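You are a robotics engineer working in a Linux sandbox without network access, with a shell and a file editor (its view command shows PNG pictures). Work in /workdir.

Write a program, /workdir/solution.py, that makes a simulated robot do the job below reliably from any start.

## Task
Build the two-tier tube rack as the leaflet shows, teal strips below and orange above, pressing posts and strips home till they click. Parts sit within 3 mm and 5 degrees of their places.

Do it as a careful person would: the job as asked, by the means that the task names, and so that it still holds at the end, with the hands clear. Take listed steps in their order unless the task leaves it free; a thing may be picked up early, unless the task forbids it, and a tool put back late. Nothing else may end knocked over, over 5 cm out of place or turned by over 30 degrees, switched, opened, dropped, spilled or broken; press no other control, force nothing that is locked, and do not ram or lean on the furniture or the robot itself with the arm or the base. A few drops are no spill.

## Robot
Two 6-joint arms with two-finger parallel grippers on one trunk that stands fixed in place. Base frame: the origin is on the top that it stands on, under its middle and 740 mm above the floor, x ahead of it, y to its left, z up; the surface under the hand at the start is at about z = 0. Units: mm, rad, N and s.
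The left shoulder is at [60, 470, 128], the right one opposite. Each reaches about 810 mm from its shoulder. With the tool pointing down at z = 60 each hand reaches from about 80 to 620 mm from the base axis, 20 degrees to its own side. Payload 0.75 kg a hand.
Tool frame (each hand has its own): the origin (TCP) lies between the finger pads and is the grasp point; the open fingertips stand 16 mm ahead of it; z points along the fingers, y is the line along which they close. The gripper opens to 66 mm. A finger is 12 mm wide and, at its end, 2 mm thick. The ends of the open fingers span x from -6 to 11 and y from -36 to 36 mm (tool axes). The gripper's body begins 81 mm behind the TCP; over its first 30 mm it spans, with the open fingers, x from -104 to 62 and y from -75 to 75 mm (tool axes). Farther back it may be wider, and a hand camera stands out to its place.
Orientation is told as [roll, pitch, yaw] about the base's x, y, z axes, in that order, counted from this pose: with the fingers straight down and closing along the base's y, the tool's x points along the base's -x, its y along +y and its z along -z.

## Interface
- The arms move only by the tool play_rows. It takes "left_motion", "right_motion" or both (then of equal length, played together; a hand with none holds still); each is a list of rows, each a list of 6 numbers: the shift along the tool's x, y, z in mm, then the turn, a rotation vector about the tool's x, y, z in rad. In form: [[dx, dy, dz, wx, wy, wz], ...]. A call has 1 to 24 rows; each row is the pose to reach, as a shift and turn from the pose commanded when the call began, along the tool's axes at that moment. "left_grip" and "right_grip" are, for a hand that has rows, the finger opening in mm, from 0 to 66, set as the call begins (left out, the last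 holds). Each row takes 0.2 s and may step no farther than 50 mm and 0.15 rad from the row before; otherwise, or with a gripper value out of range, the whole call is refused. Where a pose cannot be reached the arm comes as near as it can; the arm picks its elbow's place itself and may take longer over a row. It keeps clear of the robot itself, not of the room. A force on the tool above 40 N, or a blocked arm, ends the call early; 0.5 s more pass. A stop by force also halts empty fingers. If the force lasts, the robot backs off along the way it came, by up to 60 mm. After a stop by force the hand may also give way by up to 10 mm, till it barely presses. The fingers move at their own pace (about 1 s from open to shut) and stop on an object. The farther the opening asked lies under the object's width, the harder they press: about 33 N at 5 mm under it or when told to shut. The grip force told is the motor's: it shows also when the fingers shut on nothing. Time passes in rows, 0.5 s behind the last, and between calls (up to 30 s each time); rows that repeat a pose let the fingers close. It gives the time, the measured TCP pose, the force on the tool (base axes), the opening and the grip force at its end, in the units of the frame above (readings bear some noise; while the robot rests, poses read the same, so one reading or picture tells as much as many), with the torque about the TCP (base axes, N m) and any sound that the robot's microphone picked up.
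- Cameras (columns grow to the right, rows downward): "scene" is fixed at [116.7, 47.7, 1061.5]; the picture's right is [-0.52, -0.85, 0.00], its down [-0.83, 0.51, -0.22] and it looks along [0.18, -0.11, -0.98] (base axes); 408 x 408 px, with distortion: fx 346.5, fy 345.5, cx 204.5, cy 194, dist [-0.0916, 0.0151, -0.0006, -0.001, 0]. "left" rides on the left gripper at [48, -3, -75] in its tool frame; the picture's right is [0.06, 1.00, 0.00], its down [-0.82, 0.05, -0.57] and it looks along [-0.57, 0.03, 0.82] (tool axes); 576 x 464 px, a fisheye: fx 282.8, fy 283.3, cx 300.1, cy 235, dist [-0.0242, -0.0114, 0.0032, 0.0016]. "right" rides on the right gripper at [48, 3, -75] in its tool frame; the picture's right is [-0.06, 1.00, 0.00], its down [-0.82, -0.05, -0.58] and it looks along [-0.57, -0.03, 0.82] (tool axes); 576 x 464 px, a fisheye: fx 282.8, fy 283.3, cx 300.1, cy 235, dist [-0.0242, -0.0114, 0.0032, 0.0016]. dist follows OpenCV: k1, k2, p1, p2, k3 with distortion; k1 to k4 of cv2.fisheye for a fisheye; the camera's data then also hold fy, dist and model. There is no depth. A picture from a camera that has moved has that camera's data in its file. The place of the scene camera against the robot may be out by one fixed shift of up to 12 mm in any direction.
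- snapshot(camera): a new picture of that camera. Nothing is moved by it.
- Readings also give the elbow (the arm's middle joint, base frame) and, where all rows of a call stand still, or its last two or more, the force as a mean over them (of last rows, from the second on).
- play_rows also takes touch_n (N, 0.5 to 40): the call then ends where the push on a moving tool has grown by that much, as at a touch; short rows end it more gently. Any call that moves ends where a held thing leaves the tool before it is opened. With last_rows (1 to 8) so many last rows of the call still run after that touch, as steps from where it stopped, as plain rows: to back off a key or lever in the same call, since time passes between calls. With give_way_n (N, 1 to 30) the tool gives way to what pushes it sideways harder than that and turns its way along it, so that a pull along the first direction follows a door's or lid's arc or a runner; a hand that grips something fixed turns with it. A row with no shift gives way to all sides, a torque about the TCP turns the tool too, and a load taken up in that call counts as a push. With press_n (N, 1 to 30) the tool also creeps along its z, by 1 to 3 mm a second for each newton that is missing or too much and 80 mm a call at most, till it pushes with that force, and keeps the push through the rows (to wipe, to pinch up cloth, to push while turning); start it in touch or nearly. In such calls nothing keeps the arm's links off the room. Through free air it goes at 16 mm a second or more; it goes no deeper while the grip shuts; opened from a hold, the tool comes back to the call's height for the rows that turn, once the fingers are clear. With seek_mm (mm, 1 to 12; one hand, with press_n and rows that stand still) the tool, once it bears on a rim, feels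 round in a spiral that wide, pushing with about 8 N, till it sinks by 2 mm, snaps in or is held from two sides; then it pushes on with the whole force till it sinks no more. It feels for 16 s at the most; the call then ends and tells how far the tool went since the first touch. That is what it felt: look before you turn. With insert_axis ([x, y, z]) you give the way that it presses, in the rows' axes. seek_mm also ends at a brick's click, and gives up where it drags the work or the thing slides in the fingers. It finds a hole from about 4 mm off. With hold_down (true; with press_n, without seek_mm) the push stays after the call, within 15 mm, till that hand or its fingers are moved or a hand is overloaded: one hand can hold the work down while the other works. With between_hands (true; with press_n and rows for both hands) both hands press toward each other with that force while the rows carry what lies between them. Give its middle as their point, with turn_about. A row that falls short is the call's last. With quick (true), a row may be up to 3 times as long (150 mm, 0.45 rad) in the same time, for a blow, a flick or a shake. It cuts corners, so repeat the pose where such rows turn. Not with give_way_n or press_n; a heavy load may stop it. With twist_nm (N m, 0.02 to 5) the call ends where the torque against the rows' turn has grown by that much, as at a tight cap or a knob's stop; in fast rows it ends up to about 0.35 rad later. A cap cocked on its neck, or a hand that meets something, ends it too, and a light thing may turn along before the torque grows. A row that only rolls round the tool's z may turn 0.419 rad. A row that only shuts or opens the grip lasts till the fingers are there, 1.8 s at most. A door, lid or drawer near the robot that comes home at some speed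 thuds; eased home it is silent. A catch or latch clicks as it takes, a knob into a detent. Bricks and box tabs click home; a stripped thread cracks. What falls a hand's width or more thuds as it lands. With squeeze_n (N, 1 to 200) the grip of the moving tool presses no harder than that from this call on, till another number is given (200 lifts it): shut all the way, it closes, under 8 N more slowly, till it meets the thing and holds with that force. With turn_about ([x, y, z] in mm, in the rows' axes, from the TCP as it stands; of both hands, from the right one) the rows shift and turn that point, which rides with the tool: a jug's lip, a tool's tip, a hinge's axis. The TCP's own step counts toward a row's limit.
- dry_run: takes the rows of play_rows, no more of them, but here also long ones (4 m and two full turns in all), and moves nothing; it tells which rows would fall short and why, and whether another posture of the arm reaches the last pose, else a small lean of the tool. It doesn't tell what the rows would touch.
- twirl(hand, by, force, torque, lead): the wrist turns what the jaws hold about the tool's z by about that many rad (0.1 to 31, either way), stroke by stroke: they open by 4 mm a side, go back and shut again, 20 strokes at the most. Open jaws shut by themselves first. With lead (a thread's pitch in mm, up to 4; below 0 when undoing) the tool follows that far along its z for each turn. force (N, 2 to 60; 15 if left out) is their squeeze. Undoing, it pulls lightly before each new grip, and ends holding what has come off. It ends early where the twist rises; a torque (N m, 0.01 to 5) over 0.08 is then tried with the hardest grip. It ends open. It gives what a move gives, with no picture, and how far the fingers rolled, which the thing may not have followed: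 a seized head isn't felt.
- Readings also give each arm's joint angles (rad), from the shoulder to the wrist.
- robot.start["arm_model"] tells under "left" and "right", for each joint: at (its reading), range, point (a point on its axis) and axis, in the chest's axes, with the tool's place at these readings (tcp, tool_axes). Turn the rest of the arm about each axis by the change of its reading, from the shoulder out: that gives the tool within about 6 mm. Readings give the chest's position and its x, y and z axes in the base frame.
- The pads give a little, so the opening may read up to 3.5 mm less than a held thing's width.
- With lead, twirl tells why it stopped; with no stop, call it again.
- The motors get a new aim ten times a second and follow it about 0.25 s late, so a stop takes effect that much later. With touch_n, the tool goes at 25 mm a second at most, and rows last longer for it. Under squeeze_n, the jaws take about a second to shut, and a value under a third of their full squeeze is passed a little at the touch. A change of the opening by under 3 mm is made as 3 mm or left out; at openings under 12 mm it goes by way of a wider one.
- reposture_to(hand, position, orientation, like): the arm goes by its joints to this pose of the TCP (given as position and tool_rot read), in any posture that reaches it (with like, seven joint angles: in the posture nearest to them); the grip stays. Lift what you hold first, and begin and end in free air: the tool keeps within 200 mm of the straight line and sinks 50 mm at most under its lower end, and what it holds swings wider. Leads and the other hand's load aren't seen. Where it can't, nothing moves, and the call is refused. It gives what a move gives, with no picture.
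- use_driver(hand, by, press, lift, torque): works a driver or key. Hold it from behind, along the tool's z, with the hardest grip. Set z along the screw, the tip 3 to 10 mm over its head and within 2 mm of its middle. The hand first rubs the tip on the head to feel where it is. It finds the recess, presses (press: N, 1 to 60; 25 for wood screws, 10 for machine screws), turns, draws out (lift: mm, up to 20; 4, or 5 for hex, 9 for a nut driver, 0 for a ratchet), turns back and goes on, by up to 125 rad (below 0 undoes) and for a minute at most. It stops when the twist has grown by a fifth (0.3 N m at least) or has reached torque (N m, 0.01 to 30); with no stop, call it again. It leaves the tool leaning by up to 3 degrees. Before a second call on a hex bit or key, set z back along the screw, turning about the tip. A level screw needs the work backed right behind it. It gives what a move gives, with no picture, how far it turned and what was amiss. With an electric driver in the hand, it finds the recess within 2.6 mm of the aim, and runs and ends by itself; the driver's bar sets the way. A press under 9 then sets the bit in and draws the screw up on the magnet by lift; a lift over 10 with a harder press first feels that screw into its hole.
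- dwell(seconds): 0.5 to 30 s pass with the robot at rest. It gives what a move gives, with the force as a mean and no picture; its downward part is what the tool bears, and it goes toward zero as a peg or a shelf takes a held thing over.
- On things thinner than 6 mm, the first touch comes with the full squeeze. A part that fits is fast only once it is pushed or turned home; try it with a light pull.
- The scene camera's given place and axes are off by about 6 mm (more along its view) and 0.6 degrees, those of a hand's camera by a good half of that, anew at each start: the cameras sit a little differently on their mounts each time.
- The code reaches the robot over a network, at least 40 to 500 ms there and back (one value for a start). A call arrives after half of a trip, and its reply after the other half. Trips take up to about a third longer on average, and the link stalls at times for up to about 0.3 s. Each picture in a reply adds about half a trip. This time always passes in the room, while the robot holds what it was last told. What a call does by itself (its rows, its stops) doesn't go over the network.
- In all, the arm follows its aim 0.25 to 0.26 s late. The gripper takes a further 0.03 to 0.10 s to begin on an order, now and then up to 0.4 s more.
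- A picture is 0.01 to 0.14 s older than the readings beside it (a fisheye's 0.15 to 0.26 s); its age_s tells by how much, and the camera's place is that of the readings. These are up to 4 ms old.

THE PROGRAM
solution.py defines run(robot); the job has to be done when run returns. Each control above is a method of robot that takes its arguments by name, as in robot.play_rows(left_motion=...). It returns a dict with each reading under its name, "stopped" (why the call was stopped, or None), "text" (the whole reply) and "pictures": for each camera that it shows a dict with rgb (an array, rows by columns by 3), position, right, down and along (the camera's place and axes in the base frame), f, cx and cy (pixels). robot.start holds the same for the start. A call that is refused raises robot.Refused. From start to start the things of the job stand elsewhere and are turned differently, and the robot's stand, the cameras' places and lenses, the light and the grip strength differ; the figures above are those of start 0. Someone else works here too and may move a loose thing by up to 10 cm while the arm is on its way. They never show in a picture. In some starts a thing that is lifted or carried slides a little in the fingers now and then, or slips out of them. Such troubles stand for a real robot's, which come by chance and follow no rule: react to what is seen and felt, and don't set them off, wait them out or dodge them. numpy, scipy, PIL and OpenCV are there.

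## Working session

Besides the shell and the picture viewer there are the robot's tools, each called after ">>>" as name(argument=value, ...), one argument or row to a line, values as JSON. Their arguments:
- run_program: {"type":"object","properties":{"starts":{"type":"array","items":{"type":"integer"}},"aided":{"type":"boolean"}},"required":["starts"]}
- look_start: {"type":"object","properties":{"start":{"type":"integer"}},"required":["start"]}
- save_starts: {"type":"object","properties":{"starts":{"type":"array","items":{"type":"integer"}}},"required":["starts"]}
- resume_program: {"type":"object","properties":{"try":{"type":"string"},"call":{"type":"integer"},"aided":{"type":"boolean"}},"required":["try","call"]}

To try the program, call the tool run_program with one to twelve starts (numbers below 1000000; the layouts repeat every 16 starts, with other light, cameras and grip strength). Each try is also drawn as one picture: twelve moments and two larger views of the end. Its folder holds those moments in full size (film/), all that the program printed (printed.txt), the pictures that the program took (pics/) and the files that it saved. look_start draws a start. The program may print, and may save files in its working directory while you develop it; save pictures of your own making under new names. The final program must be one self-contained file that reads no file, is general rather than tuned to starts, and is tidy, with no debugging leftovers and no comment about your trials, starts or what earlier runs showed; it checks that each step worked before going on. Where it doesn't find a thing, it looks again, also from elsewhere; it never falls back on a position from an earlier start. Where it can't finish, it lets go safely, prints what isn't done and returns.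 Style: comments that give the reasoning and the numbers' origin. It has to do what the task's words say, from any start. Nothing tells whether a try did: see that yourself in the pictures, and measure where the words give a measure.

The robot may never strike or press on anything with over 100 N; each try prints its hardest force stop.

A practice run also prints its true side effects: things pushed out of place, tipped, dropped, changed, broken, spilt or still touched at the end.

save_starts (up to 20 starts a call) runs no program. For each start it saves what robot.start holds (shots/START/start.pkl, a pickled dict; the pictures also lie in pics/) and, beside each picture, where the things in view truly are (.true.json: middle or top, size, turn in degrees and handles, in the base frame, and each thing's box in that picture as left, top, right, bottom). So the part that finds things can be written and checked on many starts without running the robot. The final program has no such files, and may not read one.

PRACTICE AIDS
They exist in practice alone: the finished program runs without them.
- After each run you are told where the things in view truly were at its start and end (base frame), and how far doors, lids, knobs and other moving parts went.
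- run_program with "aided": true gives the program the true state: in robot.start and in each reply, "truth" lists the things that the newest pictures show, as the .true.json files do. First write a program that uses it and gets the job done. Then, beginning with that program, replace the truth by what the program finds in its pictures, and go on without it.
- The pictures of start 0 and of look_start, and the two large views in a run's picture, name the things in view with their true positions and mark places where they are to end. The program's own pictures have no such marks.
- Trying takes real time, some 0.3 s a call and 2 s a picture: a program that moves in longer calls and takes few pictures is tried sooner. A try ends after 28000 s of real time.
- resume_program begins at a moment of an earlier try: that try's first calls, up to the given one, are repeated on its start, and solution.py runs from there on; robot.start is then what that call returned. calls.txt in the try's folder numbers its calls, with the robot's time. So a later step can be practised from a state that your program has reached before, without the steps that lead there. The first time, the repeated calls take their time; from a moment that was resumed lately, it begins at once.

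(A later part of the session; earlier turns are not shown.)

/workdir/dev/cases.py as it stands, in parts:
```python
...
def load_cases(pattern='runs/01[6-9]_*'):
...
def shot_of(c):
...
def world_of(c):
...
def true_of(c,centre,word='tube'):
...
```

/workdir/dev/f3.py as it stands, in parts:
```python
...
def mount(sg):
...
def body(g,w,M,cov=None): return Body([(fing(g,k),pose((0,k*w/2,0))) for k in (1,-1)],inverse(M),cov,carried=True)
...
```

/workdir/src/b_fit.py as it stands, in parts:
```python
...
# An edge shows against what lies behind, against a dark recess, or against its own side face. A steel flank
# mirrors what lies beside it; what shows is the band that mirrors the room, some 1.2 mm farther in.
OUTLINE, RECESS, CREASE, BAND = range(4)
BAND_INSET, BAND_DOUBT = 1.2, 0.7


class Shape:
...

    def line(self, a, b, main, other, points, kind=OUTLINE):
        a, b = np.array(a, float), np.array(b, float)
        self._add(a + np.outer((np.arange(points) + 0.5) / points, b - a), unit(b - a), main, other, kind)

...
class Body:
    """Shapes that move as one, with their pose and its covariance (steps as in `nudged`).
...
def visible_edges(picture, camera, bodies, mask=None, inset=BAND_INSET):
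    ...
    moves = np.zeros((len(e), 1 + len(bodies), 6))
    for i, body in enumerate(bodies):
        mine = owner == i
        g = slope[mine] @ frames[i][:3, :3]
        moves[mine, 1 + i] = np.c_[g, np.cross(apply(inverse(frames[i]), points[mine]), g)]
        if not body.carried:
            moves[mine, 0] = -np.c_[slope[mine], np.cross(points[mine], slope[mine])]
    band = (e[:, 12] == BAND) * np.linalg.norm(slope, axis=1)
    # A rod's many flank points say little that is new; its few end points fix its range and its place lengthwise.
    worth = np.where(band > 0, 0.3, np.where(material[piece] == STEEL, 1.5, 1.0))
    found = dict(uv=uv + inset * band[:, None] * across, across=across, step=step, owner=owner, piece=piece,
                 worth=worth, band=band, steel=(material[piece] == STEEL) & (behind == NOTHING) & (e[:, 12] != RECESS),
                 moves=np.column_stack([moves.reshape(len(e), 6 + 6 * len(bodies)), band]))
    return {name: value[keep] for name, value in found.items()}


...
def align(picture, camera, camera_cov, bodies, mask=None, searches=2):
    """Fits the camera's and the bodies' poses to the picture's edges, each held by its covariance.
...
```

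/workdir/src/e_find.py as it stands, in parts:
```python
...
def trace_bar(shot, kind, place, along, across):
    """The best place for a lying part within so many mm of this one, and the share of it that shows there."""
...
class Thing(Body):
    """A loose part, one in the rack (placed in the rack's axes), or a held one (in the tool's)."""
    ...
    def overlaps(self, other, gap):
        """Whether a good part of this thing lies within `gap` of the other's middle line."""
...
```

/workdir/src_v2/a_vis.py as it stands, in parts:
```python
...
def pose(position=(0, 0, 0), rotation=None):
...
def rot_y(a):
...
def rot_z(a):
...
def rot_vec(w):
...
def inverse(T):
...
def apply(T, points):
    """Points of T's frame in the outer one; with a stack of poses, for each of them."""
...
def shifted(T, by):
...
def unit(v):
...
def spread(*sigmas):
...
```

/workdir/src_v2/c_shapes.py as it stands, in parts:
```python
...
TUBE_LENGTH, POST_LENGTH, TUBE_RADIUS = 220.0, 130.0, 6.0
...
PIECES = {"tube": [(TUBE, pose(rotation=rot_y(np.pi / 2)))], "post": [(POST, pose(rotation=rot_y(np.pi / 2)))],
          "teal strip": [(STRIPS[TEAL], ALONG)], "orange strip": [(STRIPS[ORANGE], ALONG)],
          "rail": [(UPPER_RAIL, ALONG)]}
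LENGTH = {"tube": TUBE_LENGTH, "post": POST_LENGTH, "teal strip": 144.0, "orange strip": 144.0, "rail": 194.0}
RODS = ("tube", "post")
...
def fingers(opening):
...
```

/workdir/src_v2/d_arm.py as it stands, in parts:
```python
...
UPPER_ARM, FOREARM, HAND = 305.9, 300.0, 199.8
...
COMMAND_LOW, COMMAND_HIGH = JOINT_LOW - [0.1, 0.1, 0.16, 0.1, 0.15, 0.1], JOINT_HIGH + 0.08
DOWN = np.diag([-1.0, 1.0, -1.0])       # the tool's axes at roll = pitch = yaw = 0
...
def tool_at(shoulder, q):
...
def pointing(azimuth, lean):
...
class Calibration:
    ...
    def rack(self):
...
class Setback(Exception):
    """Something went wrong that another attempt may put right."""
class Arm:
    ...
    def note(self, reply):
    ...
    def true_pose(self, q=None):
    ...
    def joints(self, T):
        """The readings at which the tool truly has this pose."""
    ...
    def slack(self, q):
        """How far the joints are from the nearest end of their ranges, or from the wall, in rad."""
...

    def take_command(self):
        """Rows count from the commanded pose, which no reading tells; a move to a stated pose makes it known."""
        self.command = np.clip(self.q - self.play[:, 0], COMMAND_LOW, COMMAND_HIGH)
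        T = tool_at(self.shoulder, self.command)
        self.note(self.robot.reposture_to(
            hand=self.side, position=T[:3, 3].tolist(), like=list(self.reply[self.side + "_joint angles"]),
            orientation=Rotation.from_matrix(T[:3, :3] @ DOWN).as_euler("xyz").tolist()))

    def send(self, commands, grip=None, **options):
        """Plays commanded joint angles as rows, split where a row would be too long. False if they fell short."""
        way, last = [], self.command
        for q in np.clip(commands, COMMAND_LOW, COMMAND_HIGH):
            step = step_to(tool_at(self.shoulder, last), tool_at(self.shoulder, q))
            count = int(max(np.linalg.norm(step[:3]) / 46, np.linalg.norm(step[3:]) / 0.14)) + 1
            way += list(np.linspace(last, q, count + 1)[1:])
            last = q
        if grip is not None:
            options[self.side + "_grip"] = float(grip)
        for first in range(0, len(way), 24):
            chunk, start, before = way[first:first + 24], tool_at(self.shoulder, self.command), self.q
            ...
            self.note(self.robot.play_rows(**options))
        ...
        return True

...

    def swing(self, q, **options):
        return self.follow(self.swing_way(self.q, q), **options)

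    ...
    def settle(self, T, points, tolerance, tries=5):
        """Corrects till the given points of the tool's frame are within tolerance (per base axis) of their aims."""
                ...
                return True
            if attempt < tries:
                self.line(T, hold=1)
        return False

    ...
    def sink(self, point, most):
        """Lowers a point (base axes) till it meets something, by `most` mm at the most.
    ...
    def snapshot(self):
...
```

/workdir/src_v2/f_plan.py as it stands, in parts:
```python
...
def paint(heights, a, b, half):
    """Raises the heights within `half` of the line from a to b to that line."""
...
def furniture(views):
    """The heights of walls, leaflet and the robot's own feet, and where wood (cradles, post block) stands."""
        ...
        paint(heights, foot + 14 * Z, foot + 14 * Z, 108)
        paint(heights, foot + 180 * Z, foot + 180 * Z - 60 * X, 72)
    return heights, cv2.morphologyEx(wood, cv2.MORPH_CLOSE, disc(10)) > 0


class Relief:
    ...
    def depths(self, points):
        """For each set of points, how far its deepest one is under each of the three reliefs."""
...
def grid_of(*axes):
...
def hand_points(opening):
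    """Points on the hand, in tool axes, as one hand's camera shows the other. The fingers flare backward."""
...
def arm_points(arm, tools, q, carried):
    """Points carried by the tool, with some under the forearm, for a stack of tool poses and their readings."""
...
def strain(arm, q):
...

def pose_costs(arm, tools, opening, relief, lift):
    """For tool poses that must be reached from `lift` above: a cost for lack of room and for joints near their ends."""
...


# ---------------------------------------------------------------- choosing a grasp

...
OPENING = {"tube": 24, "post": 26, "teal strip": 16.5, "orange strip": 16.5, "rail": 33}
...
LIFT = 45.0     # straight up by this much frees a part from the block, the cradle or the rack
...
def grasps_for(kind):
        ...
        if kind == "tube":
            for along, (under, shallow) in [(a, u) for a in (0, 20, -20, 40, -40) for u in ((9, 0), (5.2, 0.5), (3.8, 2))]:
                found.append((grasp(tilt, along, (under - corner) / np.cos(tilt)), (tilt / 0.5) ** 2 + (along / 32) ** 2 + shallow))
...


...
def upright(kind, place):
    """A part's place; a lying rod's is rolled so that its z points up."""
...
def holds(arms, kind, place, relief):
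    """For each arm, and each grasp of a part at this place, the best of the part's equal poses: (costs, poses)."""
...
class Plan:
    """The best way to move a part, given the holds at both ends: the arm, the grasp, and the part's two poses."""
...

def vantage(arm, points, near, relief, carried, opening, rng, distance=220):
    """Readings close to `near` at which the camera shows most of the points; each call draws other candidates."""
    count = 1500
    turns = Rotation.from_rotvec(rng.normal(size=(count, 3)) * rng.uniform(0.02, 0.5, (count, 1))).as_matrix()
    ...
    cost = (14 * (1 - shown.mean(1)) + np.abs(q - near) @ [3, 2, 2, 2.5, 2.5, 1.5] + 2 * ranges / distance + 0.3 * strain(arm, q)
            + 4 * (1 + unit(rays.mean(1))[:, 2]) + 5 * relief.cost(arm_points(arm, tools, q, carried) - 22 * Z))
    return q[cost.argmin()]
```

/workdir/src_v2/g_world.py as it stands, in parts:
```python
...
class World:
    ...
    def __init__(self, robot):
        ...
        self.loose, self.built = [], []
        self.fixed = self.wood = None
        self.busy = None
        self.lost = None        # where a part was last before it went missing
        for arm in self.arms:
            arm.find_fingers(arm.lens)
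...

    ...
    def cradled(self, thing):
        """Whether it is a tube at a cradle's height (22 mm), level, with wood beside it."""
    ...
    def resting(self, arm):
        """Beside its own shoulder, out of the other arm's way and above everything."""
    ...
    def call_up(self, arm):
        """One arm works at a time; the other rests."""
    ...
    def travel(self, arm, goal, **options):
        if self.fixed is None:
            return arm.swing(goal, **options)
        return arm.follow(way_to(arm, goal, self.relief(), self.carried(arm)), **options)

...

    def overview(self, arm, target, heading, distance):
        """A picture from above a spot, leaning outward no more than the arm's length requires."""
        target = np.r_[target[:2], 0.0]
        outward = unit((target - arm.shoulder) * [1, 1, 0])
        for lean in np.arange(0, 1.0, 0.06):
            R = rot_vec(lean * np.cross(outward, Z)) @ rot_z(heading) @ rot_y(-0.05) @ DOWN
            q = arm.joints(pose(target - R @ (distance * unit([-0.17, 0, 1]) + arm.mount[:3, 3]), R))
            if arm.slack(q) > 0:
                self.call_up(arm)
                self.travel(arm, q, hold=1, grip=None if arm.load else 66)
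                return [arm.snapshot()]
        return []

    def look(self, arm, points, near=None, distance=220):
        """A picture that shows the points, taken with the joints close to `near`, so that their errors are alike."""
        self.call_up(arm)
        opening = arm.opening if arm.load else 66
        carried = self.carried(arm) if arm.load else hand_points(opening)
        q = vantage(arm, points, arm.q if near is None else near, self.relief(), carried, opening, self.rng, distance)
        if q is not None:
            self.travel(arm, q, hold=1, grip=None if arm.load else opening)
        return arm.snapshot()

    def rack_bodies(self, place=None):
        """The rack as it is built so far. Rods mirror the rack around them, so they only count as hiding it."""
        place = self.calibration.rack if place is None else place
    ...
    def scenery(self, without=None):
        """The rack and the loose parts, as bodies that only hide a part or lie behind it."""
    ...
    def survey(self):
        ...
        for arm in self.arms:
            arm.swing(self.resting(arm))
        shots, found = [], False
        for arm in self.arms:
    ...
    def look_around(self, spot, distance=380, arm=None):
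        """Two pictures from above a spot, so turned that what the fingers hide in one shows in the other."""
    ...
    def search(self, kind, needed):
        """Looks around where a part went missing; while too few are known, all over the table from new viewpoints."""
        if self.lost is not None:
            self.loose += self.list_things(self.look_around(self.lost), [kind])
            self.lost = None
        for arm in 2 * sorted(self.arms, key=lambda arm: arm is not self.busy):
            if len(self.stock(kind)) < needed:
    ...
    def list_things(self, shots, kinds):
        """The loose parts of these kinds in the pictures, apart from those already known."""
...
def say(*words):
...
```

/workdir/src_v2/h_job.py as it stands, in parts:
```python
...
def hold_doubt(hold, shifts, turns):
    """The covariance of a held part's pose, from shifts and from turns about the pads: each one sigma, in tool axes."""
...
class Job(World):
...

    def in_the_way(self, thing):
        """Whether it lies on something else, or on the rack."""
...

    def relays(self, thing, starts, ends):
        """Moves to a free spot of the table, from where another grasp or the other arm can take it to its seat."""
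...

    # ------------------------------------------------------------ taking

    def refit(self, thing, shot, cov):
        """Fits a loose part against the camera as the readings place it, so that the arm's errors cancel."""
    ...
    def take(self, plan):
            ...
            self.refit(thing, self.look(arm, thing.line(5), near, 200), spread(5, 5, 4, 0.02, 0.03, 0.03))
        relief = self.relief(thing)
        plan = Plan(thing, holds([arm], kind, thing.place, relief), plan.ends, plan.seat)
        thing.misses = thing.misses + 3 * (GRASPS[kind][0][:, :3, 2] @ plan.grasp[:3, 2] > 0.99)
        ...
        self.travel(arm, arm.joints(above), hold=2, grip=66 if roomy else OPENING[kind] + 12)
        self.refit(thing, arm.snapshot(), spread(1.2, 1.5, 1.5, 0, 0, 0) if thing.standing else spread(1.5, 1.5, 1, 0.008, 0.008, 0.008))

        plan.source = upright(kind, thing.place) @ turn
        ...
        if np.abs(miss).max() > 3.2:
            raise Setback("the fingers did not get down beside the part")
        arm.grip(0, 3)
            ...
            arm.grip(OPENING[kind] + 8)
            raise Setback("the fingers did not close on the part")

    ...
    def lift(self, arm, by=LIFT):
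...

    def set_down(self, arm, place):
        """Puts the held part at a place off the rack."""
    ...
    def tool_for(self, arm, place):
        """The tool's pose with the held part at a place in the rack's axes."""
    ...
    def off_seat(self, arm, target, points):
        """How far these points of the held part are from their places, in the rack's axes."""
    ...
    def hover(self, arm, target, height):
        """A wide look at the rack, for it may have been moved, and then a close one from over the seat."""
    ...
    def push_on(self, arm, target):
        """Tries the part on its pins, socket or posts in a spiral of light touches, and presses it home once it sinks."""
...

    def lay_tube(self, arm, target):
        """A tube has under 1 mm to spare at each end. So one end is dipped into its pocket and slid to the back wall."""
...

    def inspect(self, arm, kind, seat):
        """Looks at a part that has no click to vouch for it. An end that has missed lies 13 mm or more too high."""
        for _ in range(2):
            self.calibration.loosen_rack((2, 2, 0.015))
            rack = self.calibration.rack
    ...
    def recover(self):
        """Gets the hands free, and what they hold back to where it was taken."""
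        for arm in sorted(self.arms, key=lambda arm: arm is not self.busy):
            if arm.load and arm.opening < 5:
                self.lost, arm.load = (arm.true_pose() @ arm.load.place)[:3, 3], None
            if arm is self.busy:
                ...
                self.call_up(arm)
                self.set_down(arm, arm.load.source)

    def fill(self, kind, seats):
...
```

View /workdir/pics/m.png

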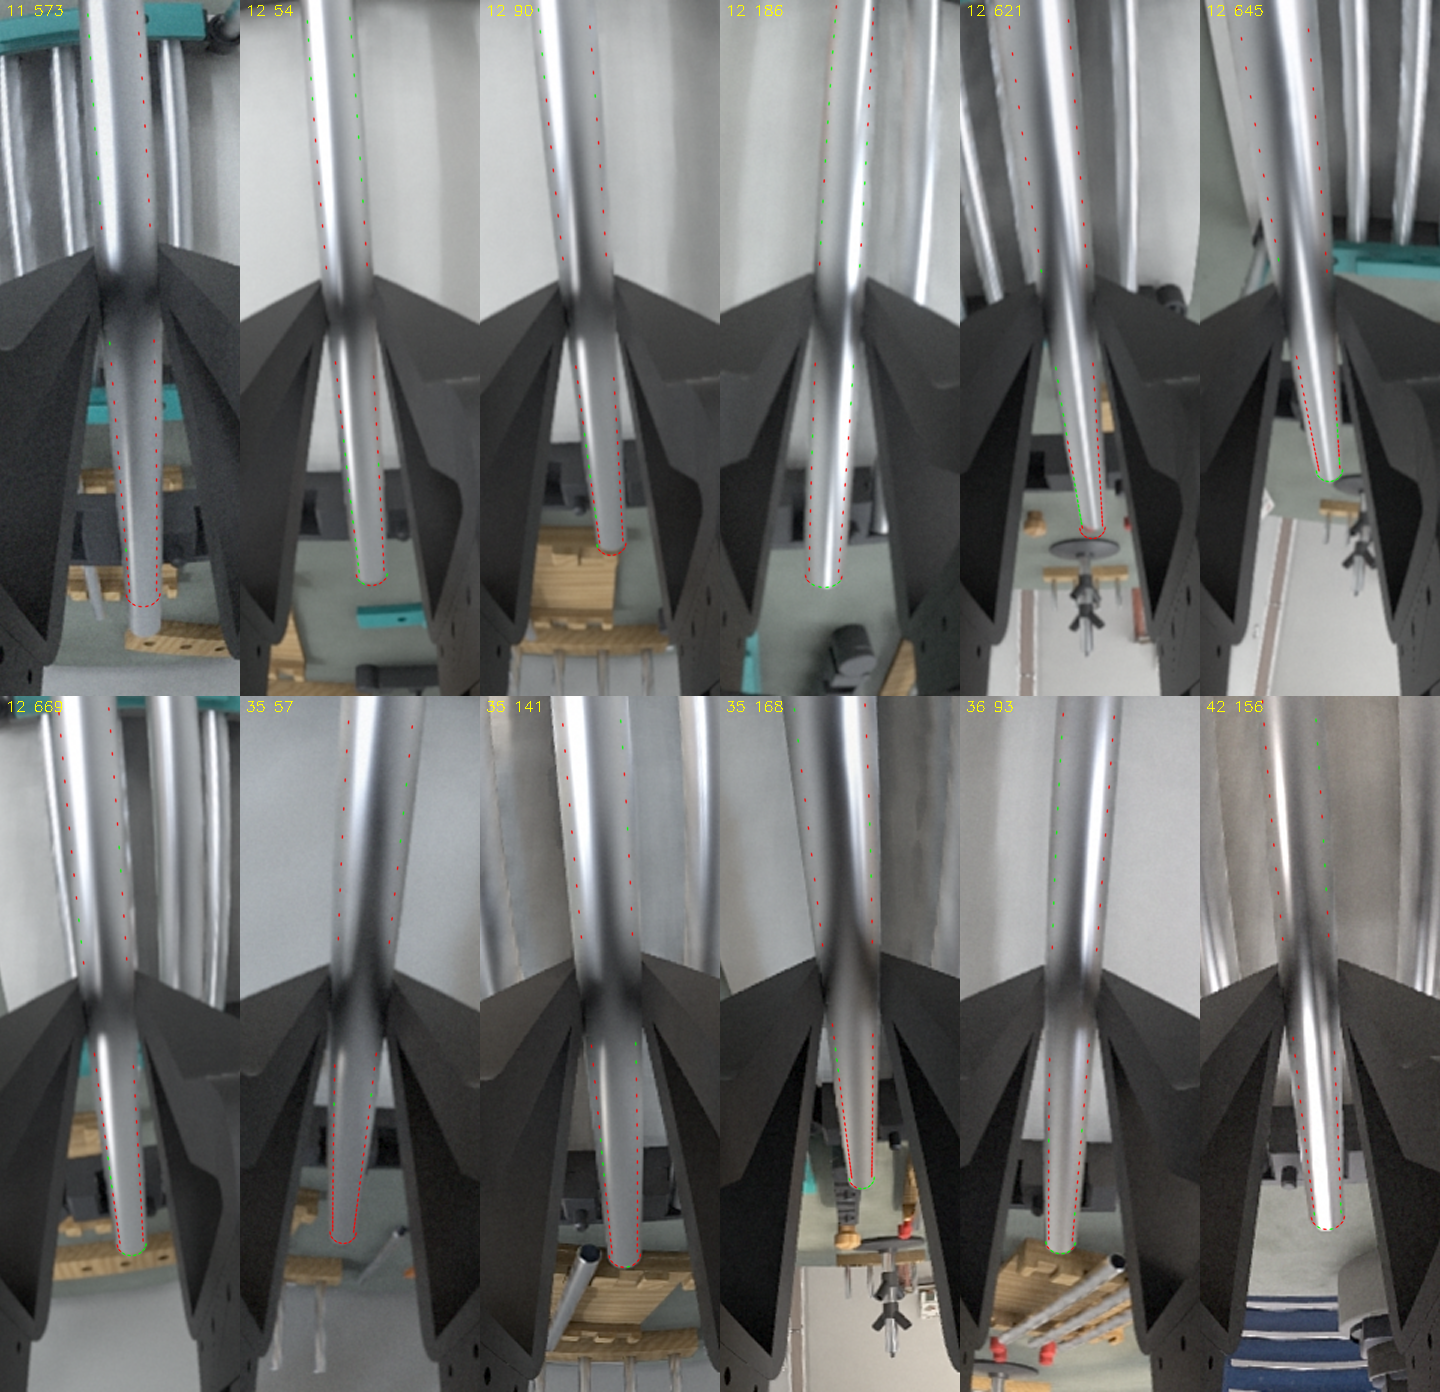

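```bash
cd /workdir; python3 - <<'E'
p='src/b_fit.py'; s=open(p).read()
s=s.replace('''uv=uv + inset * band[:, None] * across,''','''uv=uv + (inset * band)[:, None] * across,''')
s=s.replace('''    # A rod's many flank''','''    inset = inset - HELD_DIFF * np.array([b.carried for b in bodies])[owner]
    # A rod's many flank''')
s=s.replace("BAND_INSET, BAND_DOUBT = 1.2, 0.7","BAND_INSET, BAND_DOUBT = 1.2, 0.7\nHELD_DIFF = 1.0")
open(p,'w').write(s)
E
cat > dev/v5.py <<'E'
exec(open('/workdir/dev/cases.py').read())
kind=sys.argv[1]; HELD_DIFF=float(sys.argv[2])
A=[c for c in load_cases() if c['what']=='load' and c['kind']==kind]
rng=np.random.default_rng(0)
first={};P=[];R=[]
for c in A:
    key=(c['run'],c['lid']); k=sum(1 for x in P if x==key); P.append(key)
    p,cov=first.setdefault(key,(c['place'],c['lcov']))
    if k>1 or (c['run'][9:],c['n']//10) in (('11',57),('11',14),('42',8),('8',9),('8',10),('8',16),('36',11),('36',12)): continue
    shot=shot_of(c); sc=world_of(c).scenery(); down=-c['tool'][2,:3]*[1,0,1]
    for slid in (0,1):
        q=p.copy()
        if slid:
            t=rng.choice([0,1,2]); s=rng.choice([-1,1])
            if t==0: q[:3,3]-=5*down
            if t==1: q[:3,3]+=7*s*X
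            if t==2: q=pose((3,0,10),rot_y(0.07*s))@pose((-3,0,-10))@q
        creep = hold_doubt(q, [0.2 * X, 0.2 * Z], [0.003 * Y]); slide = hold_doubt(q, [5 * down, 4 * X, 2 * Z], [0.06 * Y])
        fits=[Body(PIECES[kind],inverse(c['mount'])@q,cov+m,carried=True) for m in (creep,slide)]
        for b in fits: align(shot,shot.camera,np.zeros((6,6)),[b]+sc,shot.mask,3)
        ends=np.outer([1,-1],X*LENGTH[kind]/2)
        err=[np.abs(apply(c['mount']@b.place,ends)-apply(p,ends)).max() for b in fits]
        R.append((slid,*err,fits[0].evidence,fits[1].evidence,fits[0].support,fits[1].support,(c['mount']@fits[0].place-p)[2,3]))
R=np.array(R)
for s in (0,1):
    r=R[R[:,0]==s]; print('slid',s,len(r),'narrow err',np.percentile(r[:,1],[50,90,100]),'wide',np.percentile(r[:,2],[50,90,100]),'dz',r[:,7].mean().round(1),'gain',np.percentile(r[:,4]-r[:,3],[10,50,90,100]),'ev',np.median(r[:,3]).round(),'sup',np.percentile(r[:,5],[0,10,50]))
E
python3 dev/v5.py tube 0 & python3 dev/v5.py tube 1.0 > /tmp/b; wait; cat /tmp/b
```

```text
slid 0 90 narrow err [0.65 1.45 4.17] wide [ 2.92  7.3  13.63] dz -0.1 gain [-0.77  0.15  1.91  4.32] ev 15.0 sup [0.27 0.41 0.58]
slid 1 90 narrow err [ 6.63  7.98 10.6 ] wide [ 6.7  11.33 14.1 ] dz -1.6 gain [-0.25  0.99  8.37 11.28] ev 12.0 sup [0.23 0.38 0.54]
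slid 0 90 narrow err [0.59 1.54 4.22] wide [ 3.47  7.81 10.86] dz -0.1 gain [-0.33  0.2   1.14  3.37] ev 16.0 sup [0.4  0.49 0.65]
slid 1 90 narrow err [6.69 8.1  9.88] wide [ 6.26  9.81 12.73] dz -1.4 gain [ 0.09  1.61  8.84 11.61] ev 11.0 sup [0.31 0.43 0.59]
```

```bash
cd /workdir; cat > dev/v6.py <<'E'
exec(open('/workdir/dev/cases.py').read())
kind=sys.argv[1]; HELD_DIFF=float(sys.argv[2])
A=[c for c in load_cases() if c['what']=='load' and c['kind']==kind]
first={};P=[];R=[]
for c in A:
    key=(c['run'],c['lid']); k=sum(1 for x in P if x==key); P.append(key)
    q,cov=first.setdefault(key,(c['place'],c['lcov']))
    if k>2: continue
    shot=shot_of(c); sc=world_of(c).scenery(); down=-c['tool'][2,:3]*[1,0,1]
    creep = hold_doubt(q, [0.2 * X, 0.2 * Z], [0.003 * Y]); slide = hold_doubt(q, [5 * down, 4 * X, 2 * Z], [0.06 * Y])
    fits=[Body(PIECES[kind],inverse(c['mount'])@q,cov+m,carried=True) for m in (creep,slide)]
    for b in fits: b.cov=align(shot,shot.camera,np.zeros((6,6)),[b]+sc,shot.mask,3)[1][6:12,6:12]
    slid = fits[1].support > 0.5 and fits[1].evidence > 1.1 * fits[0].evidence + 3
    b=fits[int(slid)]; first[key]=(c['mount']@b.place,b.cov)
    base=[t for t in c['truth'] if 'base' in t['name']]
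    if not base: continue
    off=np.r_[c['rack'][:2,3]-base[0]['centre'][:2],0]; p=c['tool']@c['mount']@b.place
    t=true_of(c,p[:3,3]-off,kind)
    d=p[:3,3]-off-t['centre']; h=unit(c['tool'][:3,0]*[1,1,0])
    R.append((k,slid,d@h,d@np.cross(Z,h),d[2],b.support,fits[1].evidence-fits[0].evidence))
R=np.array(R)
for k in (0,1,2):
    r=R[R[:,0]==k]; print(k,len(r),'slid',r[:,1].sum(),'mean',r[:,2:6].mean(0),'sd',r[:,2:5].std(0),'gain',np.sort(r[:,6])[-5:])
E
python3 dev/v6.py post 0 & python3 dev/v6.py post 1.0 > /tmp/b; wait; cat /tmp/b
```

```text
0 22 slid 0.0 mean [23.9  24.03 18.26  0.62] sd [ 83.07 116.43  38.15] gain [0.78 0.98 1.15 1.6  1.66]
1 22 slid 0.0 mean [31.66 19.26  7.18  0.66] sd [112.1  135.91  13.22] gain [0.95 1.29 1.37 1.89 2.16]
2 22 slid 0.0 mean [31.26 19.65  5.42  0.68] sd [111.77 136.58   9.12] gain [0.34 0.37 0.42 0.65 4.39]
0 22 slid 0.0 mean [23.9  24.04 18.25  0.63] sd [ 83.07 116.42  38.15] gain [0.98 1.15 1.66 1.66 1.85]
1 22 slid 0.0 mean [31.66 19.26  7.18  0.66] sd [112.11 135.91  13.23] gain [0.95 1.28 1.37 1.89 2.16]
2 22 slid 0.0 mean [31.26 19.65  5.42  0.68] sd [111.77 136.58   9.13] gain [0.34 0.37 0.42 0.65 4.39]
```

```bash
cd /workdir; python3 - <<'E'
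def edit(p,*pairs):
    s=open(p).read()
    for a,b in pairs:
        if isinstance(a,tuple):
            i=s.index(a[0]); j=s.index(a[1],i); s=s[:i]+b+s[j:]
        else:
            assert s.count(a)==1,(p,a,s.count(a)); s=s.replace(a,b)
    open(p,'w').write(s)
open('dev/edit.py','w').write('''def edit(p,*pairs):
    p='/workdir/'+p; s=open(p).read()
    for a,b in pairs:
        if isinstance(a,tuple):
            assert s.count(a[0])==1,(p,a,s.count(a[0]))
            i=s.index(a[0]); j=s.index(a[1],i) if a[1] else len(s); s=s[:i]+b+s[j:]
        else:
            assert s.count(a)==1,(p,a,s.count(a)); s=s.replace(a,b)
    open(p,'w').write(s)
''')
edit('src/b_fit.py',("    inset = inset - HELD_DIFF * np.array([b.carried for b in bodies])[owner]\n","    inset = inset - np.array([body.carried for body in bodies])[owner]\n"),("\nHELD_DIFF = 1.0",""))
edit('src/c_shapes.py') 
edit('src/a_vis.py',("what shows is the band that mirrors the room, some 1.2 mm farther in.","what shows is the band that mirrors the room, some 1.2 mm farther in (0.2 in the hand)."))
edit('src/d_arm.py',
(("    def take_command(self):","    def send(self"),'''    def take_command(self):
        """Rows count from the commanded pose, which no reading tells; a move to a stated pose makes it known."""
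        for rise in (0, 15, 40):        # it is refused close to the robot's own body
            self.command = np.clip(self.joints(shifted(self.true_pose(), rise * Z)) - self.play[:, 0], COMMAND_LOW, COMMAND_HIGH)
            T = tool_at(self.shoulder, self.command)
            try:
                return self.note(self.robot.reposture_to(
                    hand=self.side, position=T[:3, 3].tolist(), like=list(self.reply[self.side + "_joint angles"]),
                    orientation=Rotation.from_matrix(T[:3, :3] @ DOWN).as_euler("xyz").tolist()))
            except self.robot.Refused:
                self.command = self.q - self.play[:, 0]

'''),
('''            if attempt < tries:
                self.line(T, hold=1)
        return False''','''            if attempt == tries or not self.line(T, hold=1):
                return False'''))
edit('src/f_plan.py',
('''        paint(heights, foot + 180 * Z, foot + 180 * Z - 60 * X, 72)
''','''        paint(heights, foot + 85 * Z, foot + 85 * Z, 100)
        paint(heights, foot + 170 * Z, foot + 170 * Z - 60 * X, 62)
'''),
(("def pose_costs(","# ---------------------------------------------------------------- choosing a grasp"),'''def foot_room(arm, q, carried):
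    """The robot keeps its hand, as the readings place it, out of a cylinder round the arm's foot (sized by dry runs)."""
    hands = Rotation.from_euler("ZY", np.c_[q[:, 0], q[:, 1] + q[:, 2]]) * Rotation.from_euler("ZYZ", q[:, 3:])
    wrists = UPPER_ARM * pointing(q[:, 0], q[:, 1]) + FOREARM * pointing(q[:, 0], q[:, 1] + q[:, 2])
    x, y, z = np.moveaxis(wrists[:, None] + (carried + HAND * Z) @ hands.inv().as_matrix(), -1, 0)
    return np.maximum(np.hypot(x, y) - 112, z + arm.shoulder[2] - 87).min(1)


def pose_costs(arm, tools, opening, relief, lift):
    """For tool poses that must be reached from `lift` above: a cost for lack of room and for joints near their ends."""
    q, hand = arm.joints(tools), hand_points(opening)
    cost = np.maximum(strain(arm, q), strain(arm, arm.joints(shifted(tools, lift * Z))))
    ok = np.isfinite(cost)
    if ok.any():
        cost[ok] += relief.cost(arm_points(arm, tools[ok], q[ok], hand))
    folded = ok & (q[:, 2] > 2)
    if folded.any():
        cost[folded] += 0.06 * np.maximum(18 - foot_room(arm, q[folded], hand), 0) ** 2
    return cost


'''),
("for a in (0, 20, -20, 40, -40) for u in ((9, 0), (5.2, 0.5), (3.8, 2))]:","for a in (0, 20, -20, 40, -40, 65, -65) for u in ((9, 0), (5.2, 0.5), (3.8, 2))]:"),
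('''def vantage(arm, points, near, relief, carried, opening, rng, distance=220):
    """Readings close to `near` at which the camera shows most of the points; each call draws other candidates."""
    count = 1500''','''def vantage(arm, points, near, relief, carried, opening, rng, distance, aim):
    """Readings close to `near` at which the camera shows most of the points; each call draws other candidates.

    It is to look along `aim`, the more strictly the longer that is.
    """
    count = 3000'''),
("            + 4 * (1 + unit(rays.mean(1))[:, 2]) + 5","            - unit(rays.mean(1)) @ aim + 5"))
edit('src/g_world.py',
('''        self.fixed = self.wood = None
        self.busy = None
        self.lost = None        # where a part was last before it went missing
''','''        # Till the table has been seen, all of it is taken to be as high as a standing post.
        self.fixed, self.wood = furniture([])
        self.fixed = np.maximum(self.fixed, 140)
        self.busy = None
        self.lost = None        # a part that has gone missing, where it was last
'''),
('''        if self.fixed is None:
            return arm.swing(goal, **options)
''',''),
(("    def overview(self","    def rack_bodies"),'''    def overview(self, arm, target, heading, distance):
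        """A picture from above a spot, leaning and turning no more than the arm's length and the walls require."""
        target = np.r_[target[:2], 0.0]
        sideways = np.cross(unit((target - arm.shoulder) * [1, 1, 0]), Z)
        changes = grid_of(np.arange(-8, 17) * 0.06, np.arange(-3, 4) * 0.25)
        turns = [rot_vec(lean * sideways) @ rot_z(heading + turn) @ rot_y(-0.05) @ DOWN for lean, turn in changes]
        tools = np.array([pose(target - R @ (distance * unit([-0.17, 0, 1]) + arm.mount[:3, 3]), R) for R in turns])
        costs = pose_costs(arm, shifted(tools, -20 * Z), 66, self.relief(), 20) + np.abs(changes) @ [12, 6]
        if costs.min() > 18:
            return []
        self.call_up(arm)
        self.travel(arm, arm.joints(tools[costs.argmin()]), hold=1, grip=None if arm.load else 66)
        return [arm.snapshot()]

    def look(self, arm, points, near=None, distance=220, aim=-4 * Z):
        """A picture that shows the points, taken with the joints close to `near`, so that their errors are alike."""
        self.call_up(arm)
        opening = arm.opening if arm.load else 66
        carried = self.carried(arm) if arm.load else hand_points(opening)
        q = vantage(arm, points, arm.q if near is None else near, self.relief(), carried, opening, self.rng, distance, aim)
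        if q is not None:
            self.travel(arm, q, hold=1, grip=None if arm.load else opening)
        return arm.snapshot()

'''),
('''            arm.swing(self.resting(arm))
        shots, found''','''            self.travel(arm, self.resting(arm))
        shots, found'''),
('''        if self.lost is not None:
            self.loose += self.list_things(self.look_around(self.lost), [kind])
            self.lost = None
''','''        if self.lost:
            lost, self.lost = self.lost, None
            for thing in self.list_things(self.look_around(lost.place[:3, 3]), [lost.kind]):
                thing.misses = lost.misses * thing.overlaps(lost, 16)
                self.loose.append(thing)
'''))
edit('src/d_arm.py',(("    def swing(self, q","    def line(self"),""))
edit('src/h_job.py',
(("    def relays(self","    # ------------------------------------------------------------ taking"),'''    def free_spots(self, thing):
        """Places on the bare table where this part could lie with 20 mm to spare."""
        spots = np.array([pose((x, y, TUBE_RADIUS * (thing.kind in RODS)), rot_z(turn)) for x, y, turn in grid_of(
            np.arange(130, 560, 35), np.arange(-440, 441, 40), np.radians([0, 45, 90, 135]))])
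        footprint = grid_of(np.linspace(-0.5, 0.5, 17) * thing.length, [-12, 12], [0])
        return spots[self.relief(thing).depths(apply(spots, footprint) * [1, 1, 0])[2] == 0]

    def relays(self, thing, starts, ends):
        """Moves to a free spot of the table, from where another grasp or the other arm can take it to its seat."""
        relief, plans = self.relief(thing), []
        for place in self.rng.permutation(self.free_spots(thing))[:60 * (thing.kind != "post")]:
            between = holds(self.arms, thing.kind, place, relief)
            plans.append(Plan(thing, starts, between))
            plans[-1].cost += Plan(Thing(thing.kind, place), between, ends).cost + 3
        return plans

'''),
(("    def refit(self","        relief = self.relief(thing)\n        plan = Plan(thing, holds([arm]"),'''    def lose(self, thing, reason):
        self.loose.remove(thing)
        self.lost = thing
        raise Setback(reason)

    def refit(self, thing, shot, afresh=False):
        """Fits a loose part against the camera as the readings place it, so that the arm's errors cancel."""
        place, share = upright(thing.kind, thing.place), 0
        if thing.standing:      # its ring tells little about its height, which the block fixes
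            cov = spread(1.2, 5, 5, 0, 0, 0) if afresh else spread(1.2, 1.5, 1.5, 0, 0, 0)
        else:
            # Between two postures, the readings' errors differ by about a millimetre.
            cov = spread(4, 4, 5, 0.02, 0.05, 0.03) if afresh else thing.cov + spread(1.1, 1.1, 0.8, 0.005, 0.005, 0.005)
            traced, share = trace_bar(shot, thing.kind, place, 40 * afresh, 2 + 10 * afresh)
            if afresh and share > 0.4 and thing.kind != "rail":     # a rail is too tall to be traced on one plane
                place = traced
        trial = Thing(thing.kind, place, cov)
        cov = align(shot, shot.camera, np.zeros((6, 6)), [trial] + self.scenery(thing), shot.mask, 3)[1]
        say("    refit", round(share, 2), trial.seen, round(trial.support, 2), trial.place[:3, 3] - thing.place[:3, 3], trial.place[:3, 3],
            np.degrees(trial.place[2, :2]))
        # The rack is no ground to trace a part against; there, and for a standing post, the edges have to do.
        by_edges = (thing.standing or self.on_rack(thing)) and trial.seen > 11 and trial.support > 0.45
        if share < 0.35 and not by_edges:
            self.lose(thing, f"a {thing.kind} is no longer where it was")
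        thing.place, thing.cov = trial.place, cov[6:12, 6:12]

    def measure(self, arm, thing, near):
        """Looks at a part from afar. A tube may lie aslant on other things, which only shows from two sides."""
        if thing.standing:
            self.refit(thing, self.look(arm, thing.place[:3, 3] + np.outer([45, 65], Z), near, 140), True)
        elif thing.kind in RODS:
            across = upright(thing.kind, thing.place)[:3, 1]
            for k in (1, -1):
                self.refit(thing, self.look(arm, thing.line(5), near, 190, 30 * (0.3 * k * across - Z)), k > 0)
        else:
            self.refit(thing, self.look(arm, thing.line(5), near, 200), True)

    def take(self, plan):
        """Measures the part from afar and from close by, and grips it. Gives the plan as it was carried out."""
        arm, thing, kind = plan.arm, plan.thing, plan.thing.kind
        self.measure(arm, thing, arm.joints(plan.source @ plan.grasp))
'''),
("        self.refit(thing, arm.snapshot(), spread(1.2, 1.5, 1.5, 0, 0, 0) if thing.standing else spread(1.5, 1.5, 1, 0.008, 0.008, 0.008))\n","        self.refit(thing, arm.snapshot())\n"),
('''            raise Setback("the fingers did not get down beside the part")''','''            self.lose(thing, "the fingers did not get down beside the part")'''),
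('''            raise Setback("the fingers did not close on the part")''','''            self.lose(thing, "the fingers did not close on the part")'''),
(("    def in_the_way(self","    def free_spots"),'''    def on_rack(self, thing):
        return (np.abs(apply(inverse(self.calibration.rack), thing.line(5))[:, :2]) < [122, 104]).all(1).any()

    def in_the_way(self, thing):
        """Whether it lies on something else, or on the rack."""
        return self.on_rack(thing) or (thing.kind == "tube" and thing.place[2, 3] > 9 and not self.cradled(thing))

'''),
('''    def set_down(self, arm, place):''','''    def put_aside(self, arm):
        """A post goes back into the block; any other part to the nearest free spot that suits the way it is held."""
        load, place = arm.load, arm.load.source
        spots = self.free_spots(load)
        if len(spots) and not (load.kind == "post" and abs(place[2, 0]) > 0.8):
            spots = np.r_[spots, spots @ pose(rotation=rot_z(np.pi))]
            tools = spots @ inverse(load.place)
            costs = pose_costs(arm, tools, OPENING[load.kind], self.relief(), LIFT) + np.abs(arm.joints(tools) - arm.q).sum(1)
            place = spots[costs.argmin()] if np.isfinite(costs.min()) else place
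        self.set_down(arm, place)

    def set_down(self, arm, place):'''),
("fits[1].evidence > 1.1 * fits[0].evidence + 3","fits[1].evidence > 1.1 * fits[0].evidence + 3.5"),
(("    def lay_tube(self","    def inspect(self"),'''    def lay_tube(self, arm, target, attempt):
        """A tube has under 1 mm to spare at each end. So one end is dipped into its pocket and slid to the back wall.

        A second attempt dips and slides farther, in case the tube is not where it is thought to be in the fingers.
        """
        self.hover(arm, target, 28)

        def dipped(k, angle, out, up):
            end = target[:3, 3] + k * TUBE_LENGTH / 2 * X
            return self.tool_for(arm, pose(end + k * out * X + up * Z, rot_y(k * angle)) @ pose(-end) @ target)

        # First the end that the camera sees, if the arm allows.
        seen = -np.sign((target @ inverse(arm.load.place))[0, 0])
        first = max((seen, -seen), key=lambda k: min(arm.slack(arm.joints(dipped(k, 0.08, 0, 18))), 0.03))
        ends, pads = np.outer([1, -1], TUBE_LENGTH / 2 * X), -(arm.load.place[:3, 3] @ arm.load.place[:3, 0]) * X
        angle, back, out, up = ((0.08, -6, 3, 2.5), (0.11, -10, 7, 0))[attempt]
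        for k in (first, -first):
            arm.line(dipped(k, angle, back, 18), hold=1)
            arm.settle(dipped(k, angle, back, 18), arm.load.line(), [2, 1.8, 4], 3)
            for place in (dipped(k, angle, back, up), dipped(k, angle, out, up), dipped(k, 0, out - 0.5, 2)):
                arm.line(place, pace=5, free=False)
                say("    tube", k, *self.off_seat(arm, target, ends), arm.force)
            arm.sink(apply(self.calibration.rack @ target, pads), 12)
            height = self.off_seat(arm, target, pads)[2]
            say("    tube down", round(height, 1), pads[0].round(), *self.off_seat(arm, target, ends), arm.force)
            # With an end on top of a wall, its middle would stay 6.5 mm too high; with nothing under it, it sinks on.
            if -6 < height < 4 + 1.5 * attempt:
                return True
            self.lift(arm, 20 - min(height, 2))
        return False

'''),
('''        for _ in range(2):
            if (self.lay_tube if kind == "tube" else self.push_on)(arm, target):''','''        for attempt in range(2):
            if self.lay_tube(arm, target, attempt) if kind == "tube" else self.push_on(arm, target):'''),
('''                self.lost, arm.load = (arm.true_pose() @ arm.load.place)[:3, 3], None''','''                self.lost, arm.load = Thing(arm.load.kind, arm.true_pose() @ arm.load.place), None'''),
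('''        """Gets the hands free, and what they hold back to where it was taken."""''','''        """Gets the hands free."""'''),
("                self.set_down(arm, arm.load.source)\n","                self.put_aside(arm)\n"))
E
grep -n "swing(" src/*.py; python3 dev/build.py && python3 dev/p1.py 32 18 22 30
```

```text
src/d_arm.py:271:    def swing(self, q, **options):
src/g_world.py:94:            return arm.swing(goal, **options)
src/g_world.py:181:            arm.swing(self.resting(arm))
0 tu:r0 l0 r3 l3 l4 | te:r2 r4 | po:r3/54 r1/18 r0/18 r0/10 | ra:l0 r7 | tu:l0 r1 r3 r4 r31 | or:l0 r12R r4 8
2 tu:r0 r2 l5 l3 l3 | te:r0 l0 | po:r3/54 r1/39 r0/10 r0/10 | ra:l0 r0 | tu:l1 l2 l1 r4 r17 | or:l0 r0 5
6 tu:r2 r0 r3 r3 r3 | te:l1 r27 | po:l2/39 l0/18 r0/10 r0/10 | ra:r0 l2 | tu:r2 l3 l4 r5 l5 | or:l2 r3 4
14 tu:l3 l0 r2 l3 l3 | te:r0 l0 | po:r3/54 r1/39 r0/10 r0/10 | ra:r0 l0 | tu:r1 r3 r4 r18 l24 | or:l0 r30 10Traceback (most recent call last):
  File "<stdin>", line 21, in <module>
  File "<stdin>", line 7, in edit
AssertionError: ('src/a_vis.py', 'what shows is the band that mirrors the room, some 1.2 mm farther in.', 0)
```

```bash
cd /workdir; d=$(ls -td /tmp/bash_jobs.$UID/* | sed -n 2p); ls -la $d; grep -n "farther in" src/*.py | cut -c1-60
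```

```text
total 152
drwxr-xr-x 10 agent agent   4096 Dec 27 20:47 .
drwxr-xr-x 22 root  root    4096 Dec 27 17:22 ..
drwxr-xr-x  2 agent agent   4096 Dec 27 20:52 dev
drwxr-xr-x  2 agent agent   4096 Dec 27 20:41 pics
drwxr-xr-x 41 agent agent   4096 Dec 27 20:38 runs
drwxr-xr-x 18 agent agent   4096 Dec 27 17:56 shots
-rw-r--r--  1 agent agent 106752 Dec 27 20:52 solution.py
drwxr-xr-x  2 agent agent   4096 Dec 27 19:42 src
drwxr-xr-x  2 agent agent   4096 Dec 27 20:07 src_v1
drwxr-xr-x  2 agent agent   4096 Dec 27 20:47 src_v2
drwxr-xr-x  3 agent agent   4096 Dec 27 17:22 start0
src/b_fit.py:7:# mirrors what lies beside it; what shows is 
```

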